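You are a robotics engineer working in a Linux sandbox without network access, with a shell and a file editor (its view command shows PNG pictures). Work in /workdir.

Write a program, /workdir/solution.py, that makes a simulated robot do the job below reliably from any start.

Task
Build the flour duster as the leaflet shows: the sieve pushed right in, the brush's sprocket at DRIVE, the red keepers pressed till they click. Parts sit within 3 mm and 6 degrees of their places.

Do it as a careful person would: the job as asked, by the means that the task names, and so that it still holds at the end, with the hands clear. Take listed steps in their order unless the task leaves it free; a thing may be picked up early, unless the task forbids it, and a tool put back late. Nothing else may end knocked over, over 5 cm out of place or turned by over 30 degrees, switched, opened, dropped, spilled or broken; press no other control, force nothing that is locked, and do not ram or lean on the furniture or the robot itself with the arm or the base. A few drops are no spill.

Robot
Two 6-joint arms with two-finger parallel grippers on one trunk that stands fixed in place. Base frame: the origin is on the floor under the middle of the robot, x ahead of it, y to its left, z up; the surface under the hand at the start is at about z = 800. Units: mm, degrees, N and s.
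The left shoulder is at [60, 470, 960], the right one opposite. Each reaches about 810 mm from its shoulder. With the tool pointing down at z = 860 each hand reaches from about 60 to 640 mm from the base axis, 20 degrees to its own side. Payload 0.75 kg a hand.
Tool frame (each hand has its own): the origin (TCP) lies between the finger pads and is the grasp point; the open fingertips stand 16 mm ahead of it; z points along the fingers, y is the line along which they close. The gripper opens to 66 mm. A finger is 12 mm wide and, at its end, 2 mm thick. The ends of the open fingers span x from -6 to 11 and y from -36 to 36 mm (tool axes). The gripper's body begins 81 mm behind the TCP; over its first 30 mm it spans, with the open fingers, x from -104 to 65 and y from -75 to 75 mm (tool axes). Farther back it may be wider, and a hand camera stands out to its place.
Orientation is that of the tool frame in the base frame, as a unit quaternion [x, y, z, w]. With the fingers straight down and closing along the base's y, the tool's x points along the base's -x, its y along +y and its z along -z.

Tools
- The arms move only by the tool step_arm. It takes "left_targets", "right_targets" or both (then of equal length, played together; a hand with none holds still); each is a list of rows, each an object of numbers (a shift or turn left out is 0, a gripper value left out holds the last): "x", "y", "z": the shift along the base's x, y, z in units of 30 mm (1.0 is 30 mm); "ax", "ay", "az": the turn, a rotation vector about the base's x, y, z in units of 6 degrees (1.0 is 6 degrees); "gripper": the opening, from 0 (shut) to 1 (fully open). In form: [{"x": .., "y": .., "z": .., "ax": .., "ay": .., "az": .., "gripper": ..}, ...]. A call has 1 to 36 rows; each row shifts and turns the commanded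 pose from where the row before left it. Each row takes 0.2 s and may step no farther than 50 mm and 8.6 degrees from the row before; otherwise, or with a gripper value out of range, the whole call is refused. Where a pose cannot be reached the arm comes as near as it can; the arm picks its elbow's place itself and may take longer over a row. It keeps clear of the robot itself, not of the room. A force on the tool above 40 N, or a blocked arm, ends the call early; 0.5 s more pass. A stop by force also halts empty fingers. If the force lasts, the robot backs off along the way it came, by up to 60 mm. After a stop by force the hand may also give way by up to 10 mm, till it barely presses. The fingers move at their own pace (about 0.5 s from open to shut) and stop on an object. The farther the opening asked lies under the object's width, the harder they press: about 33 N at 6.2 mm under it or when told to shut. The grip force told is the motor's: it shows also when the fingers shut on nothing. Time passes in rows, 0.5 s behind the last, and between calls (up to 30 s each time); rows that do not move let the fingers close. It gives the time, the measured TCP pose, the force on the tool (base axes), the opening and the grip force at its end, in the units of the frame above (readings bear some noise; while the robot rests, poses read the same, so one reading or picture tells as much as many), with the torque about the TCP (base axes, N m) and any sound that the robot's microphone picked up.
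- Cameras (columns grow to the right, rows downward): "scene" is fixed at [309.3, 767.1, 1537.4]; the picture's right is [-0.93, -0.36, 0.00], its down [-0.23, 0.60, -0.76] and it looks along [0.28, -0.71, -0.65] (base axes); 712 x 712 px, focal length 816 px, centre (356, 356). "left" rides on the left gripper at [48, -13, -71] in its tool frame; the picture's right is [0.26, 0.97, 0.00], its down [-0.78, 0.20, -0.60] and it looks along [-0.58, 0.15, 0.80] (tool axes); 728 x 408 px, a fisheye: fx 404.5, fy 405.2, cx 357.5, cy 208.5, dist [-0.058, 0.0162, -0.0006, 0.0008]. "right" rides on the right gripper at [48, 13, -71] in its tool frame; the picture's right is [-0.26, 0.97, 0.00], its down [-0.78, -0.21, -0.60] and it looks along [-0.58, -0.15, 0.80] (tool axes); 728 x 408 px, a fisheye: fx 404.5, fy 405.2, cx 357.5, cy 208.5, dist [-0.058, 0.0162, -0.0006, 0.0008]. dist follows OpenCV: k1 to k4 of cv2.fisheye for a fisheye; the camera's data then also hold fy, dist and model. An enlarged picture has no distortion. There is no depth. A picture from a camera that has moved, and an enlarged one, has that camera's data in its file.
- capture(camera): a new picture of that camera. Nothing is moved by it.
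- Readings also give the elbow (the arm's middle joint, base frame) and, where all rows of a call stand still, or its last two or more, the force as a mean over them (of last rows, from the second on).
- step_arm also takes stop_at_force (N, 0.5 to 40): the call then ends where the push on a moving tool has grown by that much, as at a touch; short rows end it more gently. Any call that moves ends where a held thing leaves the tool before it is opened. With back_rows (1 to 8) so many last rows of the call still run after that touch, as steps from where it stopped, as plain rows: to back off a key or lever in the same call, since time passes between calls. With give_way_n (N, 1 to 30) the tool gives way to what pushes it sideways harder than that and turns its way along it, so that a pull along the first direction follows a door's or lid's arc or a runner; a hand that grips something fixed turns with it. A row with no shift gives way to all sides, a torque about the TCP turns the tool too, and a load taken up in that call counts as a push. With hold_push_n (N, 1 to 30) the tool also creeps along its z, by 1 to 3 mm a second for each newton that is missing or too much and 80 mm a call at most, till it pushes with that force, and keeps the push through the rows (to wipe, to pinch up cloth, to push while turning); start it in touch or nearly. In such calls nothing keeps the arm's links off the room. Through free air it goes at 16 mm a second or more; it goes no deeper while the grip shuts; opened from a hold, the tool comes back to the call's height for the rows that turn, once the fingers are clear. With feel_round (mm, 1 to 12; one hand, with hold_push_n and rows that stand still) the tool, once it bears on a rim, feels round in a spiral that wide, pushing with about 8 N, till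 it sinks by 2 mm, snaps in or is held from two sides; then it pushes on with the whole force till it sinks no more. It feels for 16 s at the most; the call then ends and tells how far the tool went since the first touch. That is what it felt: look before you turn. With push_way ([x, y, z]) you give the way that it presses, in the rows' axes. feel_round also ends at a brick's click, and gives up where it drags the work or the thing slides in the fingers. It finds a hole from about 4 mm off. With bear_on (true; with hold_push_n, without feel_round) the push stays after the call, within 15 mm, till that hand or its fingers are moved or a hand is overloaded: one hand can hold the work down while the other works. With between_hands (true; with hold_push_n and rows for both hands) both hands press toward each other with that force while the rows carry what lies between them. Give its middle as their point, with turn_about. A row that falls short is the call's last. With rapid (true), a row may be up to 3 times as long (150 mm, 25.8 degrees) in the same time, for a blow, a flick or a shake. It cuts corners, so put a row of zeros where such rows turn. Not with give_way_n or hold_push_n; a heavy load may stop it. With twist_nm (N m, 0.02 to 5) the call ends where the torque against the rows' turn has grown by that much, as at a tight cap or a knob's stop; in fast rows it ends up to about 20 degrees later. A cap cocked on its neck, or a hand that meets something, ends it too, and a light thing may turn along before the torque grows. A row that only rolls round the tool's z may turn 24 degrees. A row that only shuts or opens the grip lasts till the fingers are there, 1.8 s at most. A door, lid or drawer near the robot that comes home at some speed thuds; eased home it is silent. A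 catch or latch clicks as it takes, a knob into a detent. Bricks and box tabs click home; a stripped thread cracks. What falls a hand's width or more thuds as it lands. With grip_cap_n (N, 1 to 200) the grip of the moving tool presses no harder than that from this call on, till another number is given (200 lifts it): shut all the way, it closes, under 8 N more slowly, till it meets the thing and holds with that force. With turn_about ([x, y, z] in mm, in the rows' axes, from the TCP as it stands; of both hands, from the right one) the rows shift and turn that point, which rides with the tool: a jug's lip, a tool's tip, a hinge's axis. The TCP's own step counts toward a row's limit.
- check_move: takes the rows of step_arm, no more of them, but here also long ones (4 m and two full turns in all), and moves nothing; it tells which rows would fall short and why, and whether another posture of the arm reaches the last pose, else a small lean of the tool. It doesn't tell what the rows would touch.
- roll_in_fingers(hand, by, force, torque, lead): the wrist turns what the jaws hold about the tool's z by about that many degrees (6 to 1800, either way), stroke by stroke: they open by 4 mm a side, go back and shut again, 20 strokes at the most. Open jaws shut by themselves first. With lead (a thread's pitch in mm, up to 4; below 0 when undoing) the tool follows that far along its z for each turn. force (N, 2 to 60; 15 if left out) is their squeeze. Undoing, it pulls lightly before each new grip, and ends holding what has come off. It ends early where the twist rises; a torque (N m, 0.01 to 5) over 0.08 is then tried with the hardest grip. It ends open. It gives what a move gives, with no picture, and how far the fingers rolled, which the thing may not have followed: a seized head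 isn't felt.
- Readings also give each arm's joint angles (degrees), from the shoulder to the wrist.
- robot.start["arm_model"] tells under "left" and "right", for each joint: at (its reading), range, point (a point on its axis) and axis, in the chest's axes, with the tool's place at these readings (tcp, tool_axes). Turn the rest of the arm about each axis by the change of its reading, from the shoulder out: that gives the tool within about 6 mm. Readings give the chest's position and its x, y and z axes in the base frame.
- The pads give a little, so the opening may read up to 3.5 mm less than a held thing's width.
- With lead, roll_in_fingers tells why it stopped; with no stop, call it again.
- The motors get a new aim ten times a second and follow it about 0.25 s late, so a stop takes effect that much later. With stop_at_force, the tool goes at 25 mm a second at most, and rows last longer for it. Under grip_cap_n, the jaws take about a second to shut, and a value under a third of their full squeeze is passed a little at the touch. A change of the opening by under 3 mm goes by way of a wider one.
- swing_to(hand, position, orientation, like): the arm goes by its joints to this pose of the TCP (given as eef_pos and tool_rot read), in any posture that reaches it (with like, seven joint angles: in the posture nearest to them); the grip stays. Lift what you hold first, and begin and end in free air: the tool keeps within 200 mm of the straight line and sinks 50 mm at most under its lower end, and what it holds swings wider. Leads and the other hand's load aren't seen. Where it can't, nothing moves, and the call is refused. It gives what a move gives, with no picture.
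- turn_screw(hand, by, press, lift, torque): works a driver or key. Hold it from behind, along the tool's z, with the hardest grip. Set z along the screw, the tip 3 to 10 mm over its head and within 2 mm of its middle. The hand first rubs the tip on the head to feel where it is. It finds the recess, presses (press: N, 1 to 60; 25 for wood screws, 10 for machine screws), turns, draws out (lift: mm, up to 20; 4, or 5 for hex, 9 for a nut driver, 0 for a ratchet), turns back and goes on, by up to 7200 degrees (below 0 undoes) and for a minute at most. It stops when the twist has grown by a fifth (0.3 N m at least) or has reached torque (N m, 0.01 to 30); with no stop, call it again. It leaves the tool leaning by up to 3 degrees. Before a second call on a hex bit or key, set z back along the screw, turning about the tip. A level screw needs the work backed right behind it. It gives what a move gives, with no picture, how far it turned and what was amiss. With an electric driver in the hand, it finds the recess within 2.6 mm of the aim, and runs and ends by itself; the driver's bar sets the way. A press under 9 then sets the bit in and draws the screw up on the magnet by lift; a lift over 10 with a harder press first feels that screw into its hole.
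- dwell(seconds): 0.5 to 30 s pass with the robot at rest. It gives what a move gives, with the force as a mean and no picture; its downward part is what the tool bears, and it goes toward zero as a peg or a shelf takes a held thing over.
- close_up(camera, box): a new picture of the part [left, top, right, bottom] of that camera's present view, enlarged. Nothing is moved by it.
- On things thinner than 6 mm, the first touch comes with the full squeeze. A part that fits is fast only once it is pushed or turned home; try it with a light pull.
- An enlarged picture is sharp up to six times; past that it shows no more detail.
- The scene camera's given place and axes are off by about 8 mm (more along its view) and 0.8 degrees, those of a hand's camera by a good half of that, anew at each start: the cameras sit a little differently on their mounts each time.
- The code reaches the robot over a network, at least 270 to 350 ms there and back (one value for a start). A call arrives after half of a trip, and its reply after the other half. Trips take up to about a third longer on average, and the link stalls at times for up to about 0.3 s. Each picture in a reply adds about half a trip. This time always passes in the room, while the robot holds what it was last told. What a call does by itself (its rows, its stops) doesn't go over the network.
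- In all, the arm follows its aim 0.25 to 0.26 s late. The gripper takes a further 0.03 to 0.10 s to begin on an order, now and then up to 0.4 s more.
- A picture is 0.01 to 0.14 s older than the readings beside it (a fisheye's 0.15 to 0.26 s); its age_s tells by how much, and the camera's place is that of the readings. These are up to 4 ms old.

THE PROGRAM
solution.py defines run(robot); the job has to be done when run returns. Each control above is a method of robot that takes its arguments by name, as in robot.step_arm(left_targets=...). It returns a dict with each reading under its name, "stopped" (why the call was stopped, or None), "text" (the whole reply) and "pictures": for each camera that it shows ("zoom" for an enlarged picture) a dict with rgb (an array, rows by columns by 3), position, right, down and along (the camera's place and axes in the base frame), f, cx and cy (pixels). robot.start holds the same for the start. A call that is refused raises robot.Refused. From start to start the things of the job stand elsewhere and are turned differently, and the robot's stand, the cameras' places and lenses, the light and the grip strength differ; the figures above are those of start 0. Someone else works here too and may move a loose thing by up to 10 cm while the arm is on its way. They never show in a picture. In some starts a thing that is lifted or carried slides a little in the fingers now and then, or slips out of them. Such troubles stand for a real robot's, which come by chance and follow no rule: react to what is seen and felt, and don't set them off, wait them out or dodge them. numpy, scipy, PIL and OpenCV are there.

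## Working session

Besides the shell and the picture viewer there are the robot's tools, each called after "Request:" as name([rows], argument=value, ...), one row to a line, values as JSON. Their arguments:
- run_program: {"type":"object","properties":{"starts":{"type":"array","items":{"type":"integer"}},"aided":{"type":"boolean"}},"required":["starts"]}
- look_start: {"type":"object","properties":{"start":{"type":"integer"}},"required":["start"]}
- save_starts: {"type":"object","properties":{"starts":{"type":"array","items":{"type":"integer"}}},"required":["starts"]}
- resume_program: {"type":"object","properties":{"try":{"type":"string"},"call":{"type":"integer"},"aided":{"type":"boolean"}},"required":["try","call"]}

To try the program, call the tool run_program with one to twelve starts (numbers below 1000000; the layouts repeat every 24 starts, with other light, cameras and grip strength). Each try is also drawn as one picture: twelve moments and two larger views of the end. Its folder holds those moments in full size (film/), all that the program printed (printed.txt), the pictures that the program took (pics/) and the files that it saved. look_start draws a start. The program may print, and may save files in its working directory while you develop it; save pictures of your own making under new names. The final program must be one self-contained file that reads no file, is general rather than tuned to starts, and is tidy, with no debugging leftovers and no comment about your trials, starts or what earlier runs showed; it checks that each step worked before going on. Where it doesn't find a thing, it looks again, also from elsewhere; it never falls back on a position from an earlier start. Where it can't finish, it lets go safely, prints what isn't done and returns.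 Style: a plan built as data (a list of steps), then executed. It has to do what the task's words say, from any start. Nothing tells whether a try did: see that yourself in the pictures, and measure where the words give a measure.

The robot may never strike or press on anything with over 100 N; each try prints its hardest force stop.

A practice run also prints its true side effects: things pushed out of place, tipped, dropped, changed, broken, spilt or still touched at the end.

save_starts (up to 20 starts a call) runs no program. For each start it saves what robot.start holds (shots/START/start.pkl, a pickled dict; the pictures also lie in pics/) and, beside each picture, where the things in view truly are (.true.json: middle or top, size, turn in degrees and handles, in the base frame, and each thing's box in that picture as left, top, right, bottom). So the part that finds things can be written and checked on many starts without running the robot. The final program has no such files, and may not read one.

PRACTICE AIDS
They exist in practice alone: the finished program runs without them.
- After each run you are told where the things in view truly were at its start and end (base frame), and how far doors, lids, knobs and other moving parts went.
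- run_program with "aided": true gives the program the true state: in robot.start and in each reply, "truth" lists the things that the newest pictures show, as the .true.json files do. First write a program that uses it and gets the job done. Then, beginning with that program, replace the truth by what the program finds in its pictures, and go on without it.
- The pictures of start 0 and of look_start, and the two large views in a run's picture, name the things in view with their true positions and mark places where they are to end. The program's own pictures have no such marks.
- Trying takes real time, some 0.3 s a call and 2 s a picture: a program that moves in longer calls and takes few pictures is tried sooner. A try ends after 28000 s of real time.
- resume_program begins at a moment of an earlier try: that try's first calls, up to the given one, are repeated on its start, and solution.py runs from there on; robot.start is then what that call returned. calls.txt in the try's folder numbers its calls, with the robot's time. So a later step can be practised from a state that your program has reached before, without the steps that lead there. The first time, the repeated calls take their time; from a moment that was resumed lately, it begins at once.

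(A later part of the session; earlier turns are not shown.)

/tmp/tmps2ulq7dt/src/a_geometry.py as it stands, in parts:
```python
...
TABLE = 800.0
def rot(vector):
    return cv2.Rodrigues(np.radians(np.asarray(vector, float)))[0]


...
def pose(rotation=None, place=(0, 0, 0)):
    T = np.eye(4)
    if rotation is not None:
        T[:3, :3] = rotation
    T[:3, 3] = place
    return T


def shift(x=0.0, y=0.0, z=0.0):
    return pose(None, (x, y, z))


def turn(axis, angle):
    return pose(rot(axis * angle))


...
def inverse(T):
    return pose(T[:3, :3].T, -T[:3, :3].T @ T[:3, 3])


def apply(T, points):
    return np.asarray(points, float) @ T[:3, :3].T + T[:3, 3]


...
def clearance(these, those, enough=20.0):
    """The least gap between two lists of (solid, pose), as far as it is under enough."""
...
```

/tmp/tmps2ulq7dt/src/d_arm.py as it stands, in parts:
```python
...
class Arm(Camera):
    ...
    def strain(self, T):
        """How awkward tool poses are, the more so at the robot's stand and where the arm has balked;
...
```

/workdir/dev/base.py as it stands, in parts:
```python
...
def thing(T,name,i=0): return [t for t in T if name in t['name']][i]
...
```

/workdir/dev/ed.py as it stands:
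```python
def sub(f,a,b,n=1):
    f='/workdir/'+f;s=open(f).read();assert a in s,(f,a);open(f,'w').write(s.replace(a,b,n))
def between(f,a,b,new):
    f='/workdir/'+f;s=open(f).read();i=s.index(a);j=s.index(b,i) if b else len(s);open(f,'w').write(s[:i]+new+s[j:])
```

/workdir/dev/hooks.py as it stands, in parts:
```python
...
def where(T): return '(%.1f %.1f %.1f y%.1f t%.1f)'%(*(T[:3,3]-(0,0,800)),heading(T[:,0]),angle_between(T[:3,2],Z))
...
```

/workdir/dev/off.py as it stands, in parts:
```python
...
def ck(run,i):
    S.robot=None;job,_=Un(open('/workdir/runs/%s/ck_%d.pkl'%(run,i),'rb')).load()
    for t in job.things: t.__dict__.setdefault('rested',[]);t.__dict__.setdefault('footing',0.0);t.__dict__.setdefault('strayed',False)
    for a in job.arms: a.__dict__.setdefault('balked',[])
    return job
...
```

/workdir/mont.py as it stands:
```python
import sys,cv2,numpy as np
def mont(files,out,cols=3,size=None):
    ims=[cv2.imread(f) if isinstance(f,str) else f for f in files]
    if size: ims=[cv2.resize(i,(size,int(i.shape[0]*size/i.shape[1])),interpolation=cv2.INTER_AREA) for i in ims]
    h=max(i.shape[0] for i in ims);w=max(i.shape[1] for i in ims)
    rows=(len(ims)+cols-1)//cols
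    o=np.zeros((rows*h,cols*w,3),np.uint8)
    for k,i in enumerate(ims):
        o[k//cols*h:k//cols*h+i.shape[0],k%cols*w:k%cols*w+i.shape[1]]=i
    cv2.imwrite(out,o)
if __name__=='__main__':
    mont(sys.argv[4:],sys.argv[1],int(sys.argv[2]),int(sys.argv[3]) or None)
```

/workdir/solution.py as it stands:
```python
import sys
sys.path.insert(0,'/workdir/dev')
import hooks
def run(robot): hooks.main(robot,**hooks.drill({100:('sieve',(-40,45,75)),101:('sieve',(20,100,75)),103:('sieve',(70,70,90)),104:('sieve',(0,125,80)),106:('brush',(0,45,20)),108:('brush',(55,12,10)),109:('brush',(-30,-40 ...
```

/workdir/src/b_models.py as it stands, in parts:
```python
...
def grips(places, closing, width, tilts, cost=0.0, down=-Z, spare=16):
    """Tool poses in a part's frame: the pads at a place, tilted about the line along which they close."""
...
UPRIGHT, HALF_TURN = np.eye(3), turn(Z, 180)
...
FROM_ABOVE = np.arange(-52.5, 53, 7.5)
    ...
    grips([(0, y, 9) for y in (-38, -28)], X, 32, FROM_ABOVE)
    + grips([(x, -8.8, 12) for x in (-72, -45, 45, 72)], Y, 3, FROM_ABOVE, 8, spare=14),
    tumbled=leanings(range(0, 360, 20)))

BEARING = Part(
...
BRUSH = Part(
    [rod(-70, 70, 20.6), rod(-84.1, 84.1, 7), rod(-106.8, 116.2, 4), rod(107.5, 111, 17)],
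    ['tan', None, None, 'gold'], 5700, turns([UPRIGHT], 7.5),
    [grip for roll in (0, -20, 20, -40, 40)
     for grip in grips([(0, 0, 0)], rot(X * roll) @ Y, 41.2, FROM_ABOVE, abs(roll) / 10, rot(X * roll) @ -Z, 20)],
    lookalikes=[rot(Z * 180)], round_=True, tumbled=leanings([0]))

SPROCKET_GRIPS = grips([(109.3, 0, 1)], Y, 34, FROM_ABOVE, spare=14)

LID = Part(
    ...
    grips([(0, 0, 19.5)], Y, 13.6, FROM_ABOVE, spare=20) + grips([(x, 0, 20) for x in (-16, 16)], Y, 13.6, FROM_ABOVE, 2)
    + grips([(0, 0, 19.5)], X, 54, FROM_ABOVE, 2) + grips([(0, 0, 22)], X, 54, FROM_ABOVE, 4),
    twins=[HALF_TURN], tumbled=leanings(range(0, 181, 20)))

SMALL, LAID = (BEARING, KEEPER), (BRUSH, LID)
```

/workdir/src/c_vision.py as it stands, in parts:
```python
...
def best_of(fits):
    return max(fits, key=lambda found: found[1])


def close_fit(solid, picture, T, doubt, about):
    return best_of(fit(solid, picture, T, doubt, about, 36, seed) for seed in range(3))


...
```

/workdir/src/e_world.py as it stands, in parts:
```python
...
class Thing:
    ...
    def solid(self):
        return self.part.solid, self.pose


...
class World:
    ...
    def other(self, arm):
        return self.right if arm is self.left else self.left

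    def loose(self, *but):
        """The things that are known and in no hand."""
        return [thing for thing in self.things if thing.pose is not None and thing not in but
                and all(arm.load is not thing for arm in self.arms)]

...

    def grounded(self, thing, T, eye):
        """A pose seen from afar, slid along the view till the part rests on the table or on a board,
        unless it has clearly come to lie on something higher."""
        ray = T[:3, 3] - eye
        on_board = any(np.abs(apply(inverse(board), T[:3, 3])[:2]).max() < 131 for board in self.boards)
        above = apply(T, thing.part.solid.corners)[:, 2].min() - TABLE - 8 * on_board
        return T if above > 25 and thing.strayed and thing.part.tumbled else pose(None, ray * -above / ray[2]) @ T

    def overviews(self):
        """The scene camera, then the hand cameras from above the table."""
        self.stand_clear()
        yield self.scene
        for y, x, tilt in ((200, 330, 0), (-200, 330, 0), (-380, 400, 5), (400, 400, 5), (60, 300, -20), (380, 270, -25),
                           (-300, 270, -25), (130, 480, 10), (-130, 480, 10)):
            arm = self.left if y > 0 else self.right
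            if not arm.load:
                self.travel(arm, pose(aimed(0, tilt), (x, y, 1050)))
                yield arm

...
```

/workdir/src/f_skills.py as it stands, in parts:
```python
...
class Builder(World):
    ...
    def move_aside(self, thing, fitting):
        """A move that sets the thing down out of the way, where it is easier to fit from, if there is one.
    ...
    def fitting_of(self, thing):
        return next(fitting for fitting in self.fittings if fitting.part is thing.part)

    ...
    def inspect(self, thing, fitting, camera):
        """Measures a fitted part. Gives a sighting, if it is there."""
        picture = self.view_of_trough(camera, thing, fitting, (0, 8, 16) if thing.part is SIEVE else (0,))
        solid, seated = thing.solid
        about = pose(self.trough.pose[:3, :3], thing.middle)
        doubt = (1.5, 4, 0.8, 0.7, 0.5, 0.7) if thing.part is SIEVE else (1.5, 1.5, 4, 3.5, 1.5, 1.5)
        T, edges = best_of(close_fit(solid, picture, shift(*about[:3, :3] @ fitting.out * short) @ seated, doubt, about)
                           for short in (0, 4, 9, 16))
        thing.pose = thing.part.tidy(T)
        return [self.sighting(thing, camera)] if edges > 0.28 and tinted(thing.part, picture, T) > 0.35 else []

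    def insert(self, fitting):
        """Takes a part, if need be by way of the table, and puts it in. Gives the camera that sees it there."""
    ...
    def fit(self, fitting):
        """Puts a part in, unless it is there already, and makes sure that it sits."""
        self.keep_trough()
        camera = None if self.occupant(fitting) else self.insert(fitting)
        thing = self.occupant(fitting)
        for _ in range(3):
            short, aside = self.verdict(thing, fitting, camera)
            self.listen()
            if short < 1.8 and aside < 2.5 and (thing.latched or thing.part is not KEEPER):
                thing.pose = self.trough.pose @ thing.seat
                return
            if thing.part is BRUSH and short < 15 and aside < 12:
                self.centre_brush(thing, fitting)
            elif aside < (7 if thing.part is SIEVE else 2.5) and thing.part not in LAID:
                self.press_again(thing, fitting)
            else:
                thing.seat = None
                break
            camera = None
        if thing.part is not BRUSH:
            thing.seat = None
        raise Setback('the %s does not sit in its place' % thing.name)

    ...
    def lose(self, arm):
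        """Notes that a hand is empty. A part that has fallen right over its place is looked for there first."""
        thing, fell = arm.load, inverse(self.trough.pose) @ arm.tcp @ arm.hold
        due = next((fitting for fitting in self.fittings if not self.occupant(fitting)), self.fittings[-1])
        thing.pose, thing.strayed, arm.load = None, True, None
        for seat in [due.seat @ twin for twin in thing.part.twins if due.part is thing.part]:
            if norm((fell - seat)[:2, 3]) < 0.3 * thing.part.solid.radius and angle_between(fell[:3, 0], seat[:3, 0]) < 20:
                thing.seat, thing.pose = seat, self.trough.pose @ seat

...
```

```bash
cd /workdir && python - <<'E'
import sys;sys.path.insert(0,'dev')
from ed import *
sub('src/f_skills.py','''                           for short in (0, 4, 9, 16))
''','''                           for short in (0, 4, 9, 16))
        if edges < 0.28 and thing.part is BRUSH:
            T, edges = best_of(close_fit(solid, picture, seated @ perch, (2.5, *doubt[1:]), about) for perch in PERCHES)
''')
sub('src/b_models.py','''SPROCKET_GRIPS = grips([(109.3, 0, 1)], Y, 34, FROM_ABOVE, spare=14)
''','''SPROCKET_GRIPS = grips([(109.3, 0, 1)], Y, 34, FROM_ABOVE, spare=14) + grips([(113, 0, 1)], Y, 34, FROM_ABOVE, 4, spare=14)
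PERCHES = [shift(x, 0, z) @ turn(Y, pitch) for x, z, pitch in ((8, 4, -2), (14, 4, -2), (-5, 4, 2), (-9, 12, -3))]
''')
sub('src/f_skills.py','''< 0.3 * thing.part.solid.radius and''','''< 0.6 * thing.part.solid.radius and''')
sub('src/f_skills.py','''thing.part is BRUSH and short < 15 and aside < 12''','''thing.part is BRUSH and short < 18 and aside < 22''')
sub('src/b_models.py','''    + grips([(x, -8.8, 12) for x in (-72, -45, 45, 72)], Y, 3, FROM_ABOVE, 8, spare=14),
    tumbled=''','''    + grips([(x, -8.8, 12) for x in (-72, -45, 45, 72)], Y, 3, FROM_ABOVE, 8, spare=14)
    + grips([(0, -35, 5.5)], X, 32, np.arange(60, 301, 7.5), 10),
    rests=[rot(X * angle) for angle in (-50, -70)], tumbled=''')
sub('src/b_models.py','''grips([(0, 0, 22)], X, 54, FROM_ABOVE, 4),
    twins=[HALF_TURN], tumbled=''','''grips([(0, 0, 22)], X, 54, FROM_ABOVE, 4)
    + [grip for side in (1, -1) for grip in grips([(0, 19 * side, 5.5)], Z, 11, FROM_ABOVE, 8, -side * Y)],
    twins=[HALF_TURN], rests=[rot(X * angle) for angle in (-65, -50, -35, 35, 50, 65)], tumbled=''')
between('src/e_world.py','''    def grounded(''','''    def overviews(''','''    def grounded(self, thing, T, eye):
        """A pose seen from afar, slid along the view till the part rests on the table or on a board.
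        A long part that has strayed may also have come to lie on something higher."""
        ray = T[:3, 3] - eye
        on_board = any(np.abs(apply(inverse(board), T[:3, 3])[:2]).max() < 131 for board in self.boards)
        above = apply(T, thing.part.solid.corners)[:, 2].min() - TABLE - 8 * on_board
        poses = [shift(*ray * (height - above) / ray[2]) @ T for height in range(0, 95, 5)]
        if thing.strayed and thing.part.tumbled:
            others = [other.solid for other in self.loose(thing)]
            return T if above > 25 else next((S for S in poses if clearance([(thing.part.solid, S)], others) > -1), T)
        return poses[0]

''')
E
sed -n '/def grounded/,/def overviews/p' src/e_world.py; cat dev/stub.sh dev/ed.py; cat dev/off.py
```

```text
    def grounded(self, thing, T, eye):
        """A pose seen from afar, slid along the view till the part rests on the table or on a board.
        A long part that has strayed may also have come to lie on something higher."""
        ray = T[:3, 3] - eye
        on_board = any(np.abs(apply(inverse(board), T[:3, 3])[:2]).max() < 131 for board in self.boards)
        above = apply(T, thing.part.solid.corners)[:, 2].min() - TABLE - 8 * on_board
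        poses = [shift(*ray * (height - above) / ray[2]) @ T for height in range(0, 95, 5)]
        if thing.strayed and thing.part.tumbled:
            others = [other.solid for other in self.loose(thing)]
            return T if above > 25 else next((S for S in poses if clearance([(thing.part.solid, S)], others) > -1), T)
        return poses[0]

    def overviews(self):
#!/bin/bash
# usage: stub.sh 'args to hooks.main'
cat > /workdir/solution.py <<EOT
import sys
sys.path.insert(0,'/workdir/dev')
import hooks
def run(robot): hooks.main(robot,$1)
EOT
def sub(f,a,b,n=1):
    f='/workdir/'+f;s=open(f).read();assert a in s,(f,a);open(f,'w').write(s.replace(a,b,n))
def between(f,a,b,new):
    f='/workdir/'+f;s=open(f).read();i=s.index(a);j=s.index(b,i) if b else len(s);open(f,'w').write(s[:i]+new+s[j:])
"""offline: load a checkpoint with the current src"""
import os,sys,tempfile
d=tempfile.mkdtemp();os.chdir(d);sys.path.insert(0,'/workdir/dev')
from hooks import *
import hooks
def ck(run,i):
    S.robot=None;job,_=Un(open('/workdir/runs/%s/ck_%d.pkl'%(run,i),'rb')).load()
    for t in job.things: t.__dict__.setdefault('rested',[]);t.__dict__.setdefault('footing',0.0);t.__dict__.setdefault('strayed',False)
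    for a in job.arms: a.__dict__.setdefault('balked',[])
    return job
def ckr(run,i):
    job=ck(run,i)
    if int(run[:3])<29:
        st=pickle.load(open('/workdir/shots/%d/start.pkl'%(int(run.split('start')[1])%24),'rb'));job.room=table_in(job.scene.develop(st['pictures']['scene']))
    job.fence=[(STORES,job.room)]
    for arm in job.arms: arm.home=pose(aimed(0,0),(150,260*arm.sign,1060))
    job.waiting=[]
    for t in job.things: t.misses=collections.Counter()
    job.reserved=[(OUTLINE,job.trough.pose),(FOREGROUND,job.trough.pose)]
    return job
```

```bash
cd /workdir && cat > dev/t_flip.py <<'E'
import sys;sys.path.insert(0,'/workdir/dev')
from off import *
from multiprocessing import Pool
def one(a):
    name,roll,x,y,yaw=a
    job=ck('049_start111',12 if name=='lid' else 5)
    th=next(t for t in job.things if t.name==name)
    R=rot(Z*yaw)@rot(X*roll);th.pose=pose(R,(x,y,TABLE-(th.part.solid.corners@R[2]).min()))
    t=time.time();m=job.move_aside(th,job.fitting_of(th))
    return '%s %s %.1fs'%(a,m and (m.arm.name,m.grip.width,where(m.goal),'%.0f %.0f'%(m.arm.strain(th.pose@m.grip.pose),m.arm.strain(m.goal@m.grip.pose))),time.time()-t)
for r in Pool(6).map(one,[(n,r,x,y,yaw) for n,r in (('lid',140),('lid',180),('sieve',171)) for x,y in ((493,-171),(380,250)) for yaw in (-140,-80,-20,40,100,160)]): print(r)
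E
time python dev/t_flip.py
```

```text
('lid', 140, 493, -171, -140) None 6.2s
('lid', 140, 493, -171, -80) ('right', 11, '(478.2 -186.8 19.4 y-165.0 t50.0)', '3 1') 4.8s
('lid', 140, 493, -171, -20) ('right', 11, '(358.2 -241.8 19.4 y75.0 t50.0)', '3 2') 6.1s
('lid', 140, 493, -171, 40) ('right', 11, '(478.2 -186.8 19.4 y-165.0 t50.0)', '3 1') 5.1s
('lid', 140, 493, -171, 100) None 5.6s
('lid', 140, 493, -171, 160) None 5.0s
('lid', 140, 380, 250, -140) ('left', 11, '(361.3 306.3 19.4 y135.0 t50.0)', '4 1') 6.2s
('lid', 140, 380, 250, -80) ('left', 11, '(370.0 292.3 19.4 y0.0 t50.0)', '2 2') 5.0s
('lid', 140, 380, 250, -20) ('left', 11, '(361.3 306.3 19.4 y135.0 t50.0)', '3 1') 6.0s
('lid', 140, 380, 250, 40) None 5.1s
('lid', 140, 380, 250, 100) ('left', 11, '(361.3 306.3 19.4 y135.0 t50.0)', '2 2') 6.2s
('lid', 140, 380, 250, 160) ('left', 11, '(361.3 306.3 19.4 y135.0 t50.0)', '2 1') 5.0s
('lid', 180, 493, -171, -140) None 4.5s
('lid', 180, 493, -171, -80) None 4.3s
('lid', 180, 493, -171, -20) None 4.1s
('lid', 180, 493, -171, 40) None 4.2s
('lid', 180, 493, -171, 100) None 4.2s
('lid', 180, 493, -171, 160) None 4.4s
('lid', 180, 380, 250, -140) None 4.5s
('lid', 180, 380, 250, -80) None 4.8s
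('lid', 180, 380, 250, -20) None 4.3s
('lid', 180, 380, 250, 40) None 4.7s
('lid', 180, 380, 250, 100) None 4.4s
('lid', 180, 380, 250, 160) None 4.4s
('sieve', 171, 493, -171, -140) ('right', 32, '(370.0 -181.2 48.0 y0.0 t70.0)', '2 8') 1.2s
('sieve', 171, 493, -171, -80) None 1.1s
('sieve', 171, 493, -171, -20) None 1.5s
('sieve', 171, 493, -171, 40) None 1.3s
('sieve', 171, 493, -171, 100) ('right', 32, '(370.0 -181.2 48.0 y0.0 t70.0)', '5 5') 1.3s
('sieve', 171, 493, -171, 160) ('right', 32, '(329.7 -276.9 48.0 y-120.0 t70.0)', '1 33') 1.2s
('sieve', 171, 380, 250, -140) None 1.6s
('sieve', 171, 380, 250, -80) None 0.8s
('sieve', 171, 380, 250, -20) None 1.4s
('sieve', 171, 380, 250, 40) ('left', 32, '(370.0 356.2 48.0 y180.0 t70.0)', '3 8') 0.7s
('sieve', 171, 380, 250, 100) ('left', 32, '(370.0 356.2 48.0 y180.0 t70.0)', '4 4') 1.0s
('sieve', 171, 380, 250, 160) None 0.9s
real	0m24.037s
user	0m33.453s
sys	0m11.608s
```

```bash
cd /workdir && dev/stub.sh "**hooks.drill({101:('sieve',(20,100,75)),108:('brush',(55,12,10)),109:('brush',(-30,-40,15)),110:('lid',(30,-38,10)),111:('lid',(70,25,10)),112:('brush',(9,0,-22)),114:('brush',(-7,0,-22)),115:('lid',(-60,40,10))})"
```

```text
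(no output)
```

Request:
run_program(starts=[101,108,109,110,111,112,114,115], aided=true)

```text
start 101: the program ran to its end; ended at 420 s after 181 calls; force stops 0; side effects: none; picture: runs/050_start101/film.png
truly, at the start (base frame, mm): flour duster trough middle [523.0, -130.0, 844.0], turned 9.0 degrees; sieve drawer middle [721.0, 310.0, 824.0], turned 91.0 degrees; shaft bearing middle [630.0, 380.0, 817.0], turned -23.0 degrees; shaft bearing middle [626.0, 52.0, 809.0], turned 102.0 degrees; brush roller middle [551.0, -383.0, 833.0], turned -89.0 degrees; duster lid middle [708.0, -438.0, 824.0], turned -116.0 degrees; bearing keeper middle [551.0, 257.0, 821.0], turned -148.0 degrees; bearing keeper middle [651.0, 123.0, 808.0], turned 29.0 degrees; tool box lid middle [570.0, 835.0, 975.0], turned to -0.0 degrees (shut 0.0, open 100.0); steel tool box middle [575.0, 844.0, 885.0], turned -90.0 degrees
truly, at the end (base frame, mm): flour duster trough middle [407.0, 31.0, 844.0], turned -140.0 degrees; sieve drawer middle [392.0, 49.0, 837.0], turned -140.0 degrees; shaft bearing middle [630.0, 380.0, 817.0], turned -23.0 degrees; shaft bearing middle [626.0, 52.0, 809.0], turned 102.0 degrees; brush roller middle [551.0, -383.0, 833.0], turned -89.0 degrees; duster lid middle [708.0, -438.0, 824.0], turned -116.0 degrees; bearing keeper middle [551.0, 257.0, 821.0], turned -148.0 degrees; bearing keeper middle [651.0, 123.0, 808.0], turned 159.0 degrees; green parts board middle [642.0, 270.0, 808.0], turned -88.0 degrees
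truly, parts that move: tool box lid turns from 0 (shut) to 100 (open) degrees: -0 at the start, -0 to -0 on the way, -0 at the end; dial turns from 0 (shut) to 355 (open) degrees: 0 at the start, 0 to 0 on the way, 0 at the end

start 108: the program ran to its end; ended at 526 s after 170 calls; force stops 0; side effects: none; picture: runs/050_start108/film.png
truly, at the start (base frame, mm): flour duster trough middle [653.0, 58.0, 844.0], turned -2.0 degrees; sieve drawer middle [687.0, 201.0, 815.0], turned 177.0 degrees; shaft bearing middle [587.0, 335.0, 817.0], turned 166.0 degrees; shaft bearing middle [629.0, 415.0, 817.0], turned -128.0 degrees; brush roller middle [531.0, -283.0, 833.0], turned -100.0 degrees; duster lid middle [660.0, -300.0, 824.0], turned -100.0 degrees; bearing keeper middle [605.0, 377.0, 821.0], turned -95.0 degrees; bearing keeper middle [460.0, 158.0, 813.0], turned 30.0 degrees; green parts board middle [640.0, 320.0, 808.0], turned -90.0 degrees; green fittings board middle [605.0, -291.0, 818.0], turned -100.0 degrees
truly, at the end (base frame, mm): flour duster trough middle [398.0, 50.0, 844.0], turned -140.0 degrees; sieve drawer middle [644.0, 226.0, 820.0], turned -169.0 degrees; shaft bearing middle [587.0, 335.0, 817.0], turned 166.0 degrees; shaft bearing middle [629.0, 415.0, 817.0], turned -128.0 degrees; brush roller middle [531.0, -283.0, 833.0], turned -100.0 degrees; duster lid middle [660.0, -300.0, 824.0], turned -100.0 degrees; bearing keeper middle [605.0, 377.0, 821.0], turned -95.0 degrees; bearing keeper middle [442.0, 245.0, 813.0], turned 60.0 degrees
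truly, parts that move: dial turns from 0 (shut) to 355 (open) degrees: 0 at the start, 0 to 0 on the way, 0 at the end

start 109: the program ran to its end; ended at 686 s after 332 calls; force stops 0; side effects: none; picture: runs/050_start109/film.png
truly, at the start (base frame, mm): flour duster trough middle [666.0, 27.0, 844.0], turned -81.0 degrees; sieve drawer middle [708.0, 380.0, 824.0], turned 96.0 degrees; shaft bearing middle [484.0, 145.0, 809.0], turned -90.0 degrees; shaft bearing middle [486.0, 76.0, 809.0], turned 60.0 degrees; brush roller middle [536.0, -263.0, 833.0], turned -89.0 degrees; duster lid middle [663.0, -313.0, 824.0], turned -83.0 degrees; bearing keeper middle [449.0, 418.0, 813.0], turned -151.0 degrees; bearing keeper middle [540.0, 300.0, 821.0], turned -33.0 degrees; green fittings board middle [610.0, -257.0, 818.0], turned -89.0 degrees
truly, at the end (base frame, mm): flour duster trough middle [370.0, 48.0, 844.0], turned -149.0 degrees; sieve drawer middle [358.0, 69.0, 837.0], turned -149.0 degrees; shaft bearing middle [290.0, 0.0, 851.0], turned -149.0 degrees; shaft bearing middle [450.0, 97.0, 851.0], turned 31.0 degrees; brush roller middle [382.0, 56.0, 878.0], turned -149.0 degrees; duster lid middle [663.0, -313.0, 824.0], turned -83.0 degrees; bearing keeper middle [449.0, 418.0, 813.0], turned -151.0 degrees; bearing keeper middle [540.0, 300.0, 821.0], turned -33.0 degrees
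truly, parts that move: dial turns from 0 (shut) to 355 (open) degrees: 0 at the start, 0 to 0 on the way, 0 at the end

start 110: the program ran to its end; ended at 660 s after 299 calls; force stops 0; side effects: none; picture: runs/050_start110/film.png
truly, at the start (base frame, mm): flour duster trough middle [624.0, 22.0, 844.0], turned -173.0 degrees; sieve drawer middle [635.0, 287.0, 820.0], turned 81.0 degrees; shaft bearing middle [530.0, 317.0, 817.0], turned -112.0 degrees; shaft bearing middle [408.0, 104.0, 809.0], turned -141.0 degrees; brush roller middle [526.0, -308.0, 833.0], turned -64.0 degrees; duster lid middle [618.0, -219.0, 824.0], turned 122.0 degrees; bearing keeper middle [529.0, 437.0, 821.0], turned -64.0 degrees; bearing keeper middle [469.0, 393.0, 813.0], turned -101.0 degrees; green parts board middle [640.0, 320.0, 808.0], turned -90.0 degrees; green fittings board middle [591.0, -272.0, 818.0], turned -64.0 degrees
truly, at the end (base frame, mm): flour duster trough middle [380.0, 54.0, 844.0], turned -146.0 degrees; sieve drawer middle [367.0, 74.0, 837.0], turned -147.0 degrees; shaft bearing middle [302.0, 2.0, 851.0], turned -146.0 degrees; brush roller middle [377.0, 52.0, 856.0], turned -147.0 degrees; duster lid middle [381.0, 54.0, 896.0], turned 33.0 degrees; bearing keeper middle [459.0, 106.0, 874.0], turned -146.0 degrees; bearing keeper middle [302.0, 2.0, 874.0], turned -146.0 degrees
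truly, parts that move: dial turns from 0 (shut) to 355 (open) degrees: 0 at the start, 0 to 0 on the way, 0 at the end

start 111: the program ran to its end; ended at 958 s after 435 calls; force stops 0; side effects: none; picture: runs/050_start111/film.png
truly, at the start (base frame, mm): flour duster trough middle [668.0, -67.0, 844.0], turned -84.0 degrees; sieve drawer middle [711.0, 220.0, 824.0], turned -90.0 degrees; shaft bearing middle [630.0, 333.0, 817.0], turned -87.0 degrees; shaft bearing middle [556.0, -145.0, 809.0], turned 38.0 degrees; brush roller middle [511.0, -376.0, 833.0], turned -87.0 degrees; duster lid middle [601.0, -419.0, 824.0], turned 90.0 degrees; bearing keeper middle [410.0, 86.0, 813.0], turned 34.0 degrees; bearing keeper middle [482.0, 123.0, 808.0], turned -115.0 degrees; green parts board middle [640.0, 220.0, 808.0], turned -90.0 degrees
truly, at the end (base frame, mm): flour duster trough middle [360.0, 62.0, 844.0], turned -148.0 degrees; sieve drawer middle [346.0, 82.0, 837.0], turned -148.0 degrees; shaft bearing middle [439.0, 113.0, 851.0], turned -147.0 degrees; shaft bearing middle [281.0, 12.0, 851.0], turned -147.0 degrees; brush roller middle [357.0, 61.0, 856.0], turned -147.0 degrees; duster lid middle [359.0, 62.0, 896.0], turned 32.0 degrees; bearing keeper middle [281.0, 12.0, 874.0], turned 32.0 degrees; bearing keeper middle [439.0, 113.0, 874.0], turned 33.0 degrees
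truly, parts that move: dial turns from 0 (shut) to 355 (open) degrees: 0 at the start, 0 to 0 on the way, 0 at the end

start 112: the program ran to its end; ended at 540 s after 247 calls; force stops 0; side effects: none; picture: runs/050_start112/film.png
truly, at the start (base frame, mm): flour duster trough middle [684.0, 75.0, 844.0], turned 156.0 degrees; sieve drawer middle [543.0, 498.0, 814.0], turned -172.0 degrees; shaft bearing middle [499.0, 98.0, 809.0], turned 20.0 degrees; shaft bearing middle [585.0, 213.0, 809.0], turned 25.0 degrees; brush roller middle [571.0, -262.0, 833.0], turned -82.0 degrees; duster lid middle [742.0, -301.0, 824.0], turned -96.0 degrees; bearing keeper middle [634.0, 386.0, 821.0], turned 99.0 degrees; bearing keeper middle [502.0, 181.0, 813.0], turned -115.0 degrees; dial middle [590.0, 650.0, 848.0], turned to 0.0 degrees (shut 0.0, open 355.0); kitchen timer middle [590.0, 650.0, 817.0], turned -90.0 degrees; tool box lid middle [620.0, 985.0, 975.0], turned to -0.0 degrees (shut 0.0, open 100.0); steel tool box middle [625.0, 994.0, 885.0], turned -90.0 degrees
truly, at the end (base frame, mm): flour duster trough middle [400.0, 25.0, 844.0], turned -145.0 degrees; sieve drawer middle [386.0, 44.0, 837.0], turned -145.0 degrees; shaft bearing middle [478.0, 78.0, 851.0], turned 35.0 degrees; shaft bearing middle [323.0, -29.0, 851.0], turned 35.0 degrees; brush roller middle [397.0, 22.0, 856.0], turned -145.0 degrees; duster lid middle [742.0, -301.0, 824.0], turned -96.0 degrees; bearing keeper middle [634.0, 386.0, 821.0], turned 99.0 degrees; bearing keeper middle [493.0, 189.0, 813.0], turned -134.0 degrees; green fittings board middle [644.0, -248.0, 818.0], turned -82.0 degrees
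truly, parts that move: dial turns from 0 (shut) to 355 (open) degrees: 0 at the start, 0 to 0 on the way, 0 at the end; tool box lid turns from 0 (shut) to 100 (open) degrees: -0 at the start, -0 to -0 on the way, -0 at the end

start 114: the program ran to its end; ended at 590 s after 260 calls; force stops 0; side effects: none; picture: runs/050_start114/film.png
truly, at the start (base frame, mm): flour duster trough middle [628.0, 24.0, 844.0], turned -97.0 degrees; sieve drawer middle [669.0, 295.0, 824.0], turned 77.0 degrees; shaft bearing middle [535.0, 415.0, 817.0], turned -103.0 degrees; shaft bearing middle [461.0, 61.0, 809.0], turned -15.0 degrees; brush roller middle [537.0, -267.0, 833.0], turned -96.0 degrees; duster lid middle [459.0, -248.0, 821.0], turned 86.0 degrees; bearing keeper middle [431.0, 300.0, 813.0], turned -84.0 degrees; bearing keeper middle [461.0, 220.0, 813.0], turned 6.0 degrees; green parts board middle [635.0, 330.0, 808.0], turned -93.0 degrees
truly, at the end (base frame, mm): flour duster trough middle [389.0, 47.0, 844.0], turned -146.0 degrees; sieve drawer middle [377.0, 67.0, 837.0], turned -146.0 degrees; shaft bearing middle [467.0, 98.0, 851.0], turned -146.0 degrees; shaft bearing middle [311.0, -5.0, 851.0], turned 34.0 degrees; brush roller middle [392.0, 48.0, 868.0], turned -147.0 degrees; duster lid middle [457.0, -248.0, 821.0], turned 86.0 degrees; bearing keeper middle [431.0, 300.0, 813.0], turned -84.0 degrees; bearing keeper middle [461.0, 220.0, 813.0], turned 6.0 degrees
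truly, parts that move: dial turns from 0 (shut) to 355 (open) degrees: 0 at the start, 0 to 0 on the way, 0 at the end

start 115: the program ran to its end; ended at 1074 s after 491 calls; force stops 0; side effects: none; picture: runs/050_start115/film.png
truly, at the start (base frame, mm): flour duster trough middle [470.0, -84.0, 844.0], turned 163.0 degrees; sieve drawer middle [697.0, 144.0, 822.0], turned -92.0 degrees; shaft bearing middle [351.0, 298.0, 809.0], turned -112.0 degrees; shaft bearing middle [488.0, 249.0, 808.0], turned 2.0 degrees; brush roller middle [528.0, -354.0, 833.0], turned -100.0 degrees; duster lid middle [696.0, -461.0, 824.0], turned -81.0 degrees; bearing keeper middle [411.0, 236.0, 813.0], turned -123.0 degrees; bearing keeper middle [390.0, 53.0, 813.0], turned -55.0 degrees; green fittings board middle [602.0, -363.0, 818.0], turned -100.0 degrees
truly, at the end (base frame, mm): flour duster trough middle [378.0, 86.0, 844.0], turned -146.0 degrees; sieve drawer middle [365.0, 106.0, 837.0], turned -146.0 degrees; shaft bearing middle [456.0, 139.0, 851.0], turned -146.0 degrees; shaft bearing middle [301.0, 34.0, 851.0], turned 34.0 degrees; brush roller middle [375.0, 84.0, 856.0], turned -146.0 degrees; duster lid middle [378.0, 86.0, 896.0], turned -146.0 degrees; bearing keeper middle [300.0, 34.0, 874.0], turned -146.0 degrees; bearing keeper middle [457.0, 138.0, 874.0], turned -146.0 degrees
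truly, parts that move: dial turns from 0 (shut) to 355 (open) degrees: 0 at the start, 0 to 0 on the way, 0 at the end
```

```bash
cd /workdir && awk '/== step 5/{f=1} f' runs/050_start108/trace.txt | grep -v "  ray" | cut -c1-170 | head -60
```

```text
[71 160s] == step 5 push the sieve in
[73 165s] spot sieve left 1.89 (684.0 202.9 9.5 y177.1 t0.3) err [-3.   2.   1.5] y0 tilt 0 0.4s
[73 165s] move_aside 0.2s
[73 165s] take sieve left w3 pad [72.  -8.8 12. ] tilt 22 q [-28.  46.  65.  12.  49. -31.]
[75 168s] refine sieve edges 0.56 rating 1.84 (684.2 202.3 9.3 y177.0 t0.1) moved 0.7 0.4 err [-2.8  1.3  1.3] y0 tilt 0
[77 172s]   push lag [ 2.  -0.2 -0.2] F [-10.8, 4.8, 1.1] w 16.7
[78 173s]   reach 1 [ 0.6 -0.4 -0.5] (1.3, 2)
[79 174s]   took w 2.5
[80 176s] set_down sieve (404.9 385.0 -0.5 y-90.0 t0.0) q [ -35.   26.  105.   20.   64. -136.]
[81 179s] STOPPED stopped in row 12 (left hand): the held thing left the tool; the commanded pose is now the measured one
[81 179s] PRINT push the sieve in: the left arm did not get there: stopped in row 12 (left hand): the held thing left the tool; the commanded pose is now the measured one
[85 185s] spot trough left 1.83 (397.0 52.2 -0.5 y-140.1 t0.2) err [-1.   2.1 -0.5] y-0 tilt 0 0.7s
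[88 190s] spot sieve scene 1.38 (601.0 270.6 112.8 y-157.0 t78.7) err [-46.2  50.7  94.1] y12 tilt 8 0.5s
[90 211s] spot sieve left 0.83 (581.6 263.0 118.6 y-154.8 t93.9) err [-65.2  43.4  98.1] y14 tilt 8 0.4s
[93 215s] spot sieve scene 1.39 (601.1 270.2 111.8 y-157.4 t78.5) err [-46.   50.3  93.2] y12 tilt 8 0.5s
[95 232s] spot sieve left 0.86 (588.3 259.2 107.3 y-154.0 t91.6) err [-58.7  39.5  87.1] y15 tilt 8 0.6s
[98 237s] spot sieve scene 1.37 (599.4 272.5 116.5 y-157.1 t78.8) err [-47.8  52.6  97.9] y12 tilt 8 0.6s
[100 260s] spot sieve left 0.87 (584.2 253.2 106.3 y-168.0 t80.3) err [-62.   33.8  87.5] y1 tilt 8 0.6s
[100 260s] PRINT push the sieve in: the sieve cannot be made out
[104 265s] spot trough left 1.84 (396.5 52.3 -0.3 y-140.0 t0.2) err [-1.5  2.2 -0.3] y-0 tilt 0 0.5s
[107 270s] spot sieve scene 1.37 (610.3 261.0 92.4 y-156.3 t80.8) err [-36.9  41.1  73.5] y13 tilt 8 0.6s
[109 290s] spot sieve left 1.01 (604.2 250.1 77.6 y-152.6 t89.7) err [-43.   30.3  57.6] y16 tilt 8 0.6s
[111 294s] spot sieve left 1.11 (620.3 242.4 57.8 y-156.1 t79.9) err [-27.2  22.3  39.1] y13 tilt 8 0.6s
[114 299s] spot sieve scene 1.37 (610.2 261.2 92.8 y-156.2 t80.9) err [-37.   41.3  73.9] y13 tilt 8 0.6s
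[116 320s] spot sieve left 1.05 (606.1 249.7 75.4 y-152.9 t88.9) err [-41.1  29.9  55.6] y16 tilt 8 0.5s
[118 324s] spot sieve left 1.07 (605.1 246.4 84.6 y-148.4 t86.6) err [-42.8  26.2  65. ] y21 tilt 8 0.5s
[121 328s] spot sieve scene 1.37 (600.2 271.0 113.7 y-157.7 t78.4) err [-46.9  51.2  95.1] y11 tilt 8 0.5s
[123 351s] spot sieve left 0.88 (583.7 260.8 114.2 y-153.0 t93.6) err [-63.3  41.2  93.8] y16 tilt 8 0.6s
[123 351s] PRINT push the sieve in: the sieve cannot be made out
[127 357s] spot trough left 1.80 (396.8 52.1 -0.1 y-140.0 t0.2) err [-1.3  2.  -0.1] y-0 tilt 0 0.7s
[130 362s] spot sieve scene 1.38 (600.0 271.3 114.2 y-157.6 t78.5) err [-47.1  51.4  95.6] y11 tilt 8 0.5s
[132 383s] spot sieve left 0.90 (582.1 262.2 115.7 y-153.6 t93.6) err [-64.8  42.5  95.3] y15 tilt 8 0.6s
[135 387s] spot sieve scene 1.37 (600.2 271.1 113.8 y-157.7 t78.5) err [-46.9  51.2  95.2] y11 tilt 8 0.6s
[137 407s] spot sieve left 0.89 (585.4 261.1 113.1 y-154.3 t93.0) err [-61.5  41.5  92.7] y15 tilt 8 0.6s
[140 412s] spot sieve scene 1.35 (598.9 273.0 117.5 y-157.0 t78.9) err [-48.2  53.1  98.9] y12 tilt 8 0.6s
[142 432s] spot sieve left 0.91 (573.6 260.9 124.8 y-150.3 t87.3) err [-74.1  40.9 105.1] y19 tilt 8 0.6s
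[144 436s] spot sieve left 1.04 (592.5 252.6 106.1 y-149.2 t86.6) err [-55.3  32.4  86.5] y20 tilt 8 0.5s
[144 436s] PRINT push the sieve in: the sieve cannot be made out
[148 442s] spot trough left 1.78 (396.7 52.4 -0.2 y-140.1 t0.2) err [-1.4  2.3 -0.2] y-0 tilt 0 0.6s
[151 447s] spot sieve scene 1.37 (597.6 274.3 120.3 y-157.4 t78.8) err [-49.5  54.4 101.7] y12 tilt 8 0.5s
[153 467s] spot sieve left 0.95 (586.2 255.7 111.0 y-157.7 t79.4) err [-61.   35.8  92.3] y11 tilt 8 0.5s
[155 470s] spot sieve left 0.98 (577.1 256.7 130.4 y-156.4 t85.5) err [-70.  37. 111.] y13 tilt 8 0.5s
[158 474s] spot sieve scene 1.36 (597.7 273.8 119.4 y-157.9 t78.6) err [-49.4  53.9 100.8] y11 tilt 8 0.5s
[160 490s] spot sieve left 0.88 (583.1 263.9 117.9 y-155.4 t93.5) err [-63.7  44.3  97.4] y14 tilt 8 0.6s
[163 495s] spot sieve scene 1.38 (600.4 271.4 114.3 y-156.8 t78.8) err [-46.8  51.5  95.7] y12 tilt 8 0.6s
[165 515s] spot sieve left 0.93 (582.5 256.9 113.1 y-152.3 t89.4) err [-64.8  37.1  93.2] y17 tilt 8 0.5s
[167 519s] spot sieve left 1.07 (605.6 244.9 83.6 y-156.8 t86.4) err [-41.4  25.2  64. ] y12 tilt 8 0.6s
[167 519s] PRINT push the sieve in: the sieve cannot be made out
[169 522s] PRINT Not done: push the sieve in
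[170 525s] cpu 242
```

```bash
cd /workdir && for s in 109 114; do echo == $s; awk '/FORCED DROP/{f=1} f' runs/050_start$s/trace.txt | grep -v "  ray\|  reach\|trough by" | cut -c1-140 | head -24; done; for s in 110 111 112 115; do echo == $s; grep "PRINT\|set_down lid" runs/050_start$s/trace.txt; done
```

```text
== 109
[235 488s] FORCED DROP ('brush', (-30, -40, 15))
[240 498s] PRINT lay the brush in: forced drop
[245 508s] spot trough left 1.85 (386.2 44.9 0.5 y-145.9 t0.1) err [-1.7 -0.1  0.5] y0 tilt 0 0.7s
[247 512s] INSPECT brush left 0.07 [-7.   0.8 11.8 -0.  -2.  -0.6] err [-11.6  -7.5  -9.6] y-1 tilt 47
[250 520s] INSPECT brush right 0.14 [-6.9 -0.1 11.2 -0.2  2.8 -0.2] err [-13.4  -5.5 -10.7] y-0 tilt 47
[253 530s] INSPECT brush left 0.10 [-10.4   1.   11.6   0.   -3.9   0.7] err [-8.9 -6.4 -9.6] y1 tilt 47
[256 542s] INSPECT brush right 0.13 [19.2  0.7  0.5 -0.3 -2.6 -1.9] err [-34.6 -20.6 -21.3] y-2 tilt 47
[256 542s] PRINT lay the brush in: the brush does not sit in its place
[260 549s] spot trough right 1.74 (385.7 46.1 -0.8 y-145.8 t0.4) err [-2.3  1.4 -0.8] y0 tilt 0 0.5s
[262 552s] spot brush right 0.76 (387.7 55.4 72.4 y-152.0 t2.4) err [-16.7   0.   -5.4] y-6 tilt 47 0.8s
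[265 556s] spot brush scene 1.62 (400.1 56.5 80.0 y-145.6 t10.1) err [-4.   0.8  2.9] y0 tilt 47 0.6s
[267 564s] spot brush left 1.60 (401.5 55.3 78.2 y-145.2 t9.7) err [-2.6 -0.5  1.1] y1 tilt 47 0.8s
[267 564s] move_aside 0.9s
[267 564s] FREE UP brush
[269 568s] spot trough left 1.91 (386.0 45.4 0.5 y-146.2 t0.4) err [-1.7  0.5  0.5] y-0 tilt 0 0.5s
[269 568s] stroke 15 of 15 to (366.6 205.2 0.0 y-146.2 t0.0) goal (366.6 205.2 0.0 y-146.2 t0.0)
[269 568s] take trough left w62 pad [ 0.  0. 79.] tilt 0 q [-52.  41.  60.   0.  79. -86.]
[271 572s] refine trough edges 0.64 rating 2.20 (385.3 45.3 0.6 y-146.0 t0.1) moved 1.4 0.2 err [-2.7  0.4  0.6] y0 tilt 0
[274 579s]   home_in True 3 [-2.8 -0.1  0.1] [-0.5 -0.2  0. ]
[275 580s]   push lag [ 0.4 -1.2  1.5] F [1.6, -2.9, 2.7] w 66.2
[278 585s]   took w 61.9
[279 589s]   push lag [12.8 12.3  1. ] F [3.9, -12.9, -7.4] w 61.9
[280 590s]   push lag [-2.7 -5.1  0.5] F [-3.3, -2.4, -11.0] w 61.8
[281 592s]   push lag [-3.2 -5.4  0.4] F [0.8, -2.4, -10.2] w 61.8
== 114
[203 444s] FORCED DROP ('brush', (-7, 0, -22))
[208 457s] PRINT lay the brush in: forced drop
[213 467s] spot trough left 1.90 (390.5 53.4 -0.9 y-145.4 t0.3) err [ 1.5  6.1 -0.9] y1 tilt 0 0.6s
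[215 471s] INSPECT brush left 0.38 [-7.2  0.7 11.2  0.1 -2.5  0.3] err [ 1.5  5.9 -0.5] y2 tilt 10
[218 480s] INSPECT brush right 0.32 [-8.5 -0.4 11.2  0.1 -3.3 -0.1] err [ 1.6 11.3 -0.4] y1 tilt 10
[218 480s]   MISFIT [12.7  7. ] [-7.   0.  12.5  0.1 -2.9  0.1]
[221 491s] INSPECT brush left 0.29 [-4.   0.7 11.8  0.1 -2.   1.1] err [-2.1  3.4 -0.5] y3 tilt 10
[221 491s]   MISFIT [13.8  6. ] [-6.  -0.3 13.6  0.1 -2.6  0.4]
[221 491s] CENTRE BRUSH
[221 491s] PRINT lay the brush in: no hand reaches the sprocket
[225 498s] spot trough left 1.95 (390.3 53.4 -1.0 y-145.5 t0.3) err [ 1.3  6.2 -1. ] y1 tilt 0 0.5s
[227 501s] INSPECT brush left 0.38 [-7.3  0.7 11.2  0.1 -2.7  0.3] err [ 1.5  5.8 -0.6] y2 tilt 10
[230 509s] INSPECT brush right 0.33 [-8.4 -0.5 11.2  0.1 -3.2 -0.1] err [ 1.3 11.5 -0.3] y1 tilt 10
[230 509s]   MISFIT [12.6  7.1] [-7.1 -0.  12.4  0.1 -2.9  0.1]
[233 520s] INSPECT brush left 0.45 [-6.9  0.6 11.7  0.1 -3.7 -0.3] err [ 0.1  5.5 -0.4] y1 tilt 10
[233 520s]   MISFIT [12.5  7.2] [-7.2  0.1 12.3  0.1 -3.2 -0. ]
[233 520s] CENTRE BRUSH
[233 520s] PRINT lay the brush in: no hand reaches the sprocket
[237 527s] spot trough left 1.95 (390.3 53.2 -1.1 y-145.4 t0.3) err [ 1.4  6.  -1.1] y1 tilt 0 0.7s
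[239 531s] INSPECT brush left 0.40 [-7.2  0.7 11.2  0.1 -2.7  0.3] err [ 1.5  5.8 -0.5] y2 tilt 10
[242 539s] INSPECT brush right 0.31 [-8.5 -0.4 11.1  0.1 -3.2 -0.1] err [ 1.1 11.2 -0.6] y1 tilt 10
[242 539s]   MISFIT [12.6  7. ] [-7.   0.  12.4  0.1 -2.9  0.1]
[245 550s] INSPECT brush left 0.44 [-6.9  0.6 11.7  0.1 -3.8 -0.4] err [ 0.2  5.3 -0.5] y1 tilt 10
[245 550s]   MISFIT [12.5  7.2] [-7.2  0.1 12.3  0.1 -3.2 -0. ]
== 110
[251 538s] PRINT put the lid on: forced drop
[265 572s] PRINT put the lid on: the lid does not sit in its place
== 111
[57 126s] PRINT bring the trough within reach: the keeper is not where it was
[163 348s] PRINT push the sieve in: the sieve has shifted in the fingers
[248 541s] PRINT lay the brush in: the brush has shifted in the fingers
[347 760s] PRINT put the lid on: forced drop
[384 849s] set_down lid (408.2 -186.8 19.4 y-165.0 t50.0) q [ 20.  27. 105.  50.  56. -27.]
== 112
[195 412s] PRINT lay the brush in: the brush has shifted in the fingers
[227 486s] PRINT lay the brush in: forced drop
== 115
[113 234s] PRINT push the sieve in: the sieve has shifted in the fingers
[315 658s] PRINT put the lid on: forced drop
[330 696s] PRINT put the lid on: the lid does not sit in its place
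[352 754s] PRINT put the lid on: the lid cannot be made out
[372 812s] PRINT put the lid on: the lid is not where it was
[406 893s] set_down lid (466.3 -61.3 19.4 y45.0 t50.0) q [-58.  47.  67.  32.  32.  52.]
```

```bash
cd /workdir && python mont.py v/a.png 3 500 runs/050_start108/fits/{088,090}_spot_sieve.jpg runs/050_start109/fits/267_spot_brush.jpg; ls runs/050_start108/pics | sed -n 28,40p; sed -n 84,92p runs/050_start108/calls.txt | cut -c1-150
```

```text
030_zoom.png
033_zoom.json
033_zoom.png
036_zoom.json
036_zoom.png
039_scene.json
039_scene.png
040_scene.json
040_scene.png
041_scene.json
041_scene.png
042_zoom.json
042_zoom.png
84 185.1 s step_arm
85 185.5 s close_up
86 189.9 s step_arm
87 190.2 s capture
88 206.9 s close_up
89 211.1 s step_arm
90 211.4 s close_up
91 215.3 s step_arm
92 215.7 s capture
```

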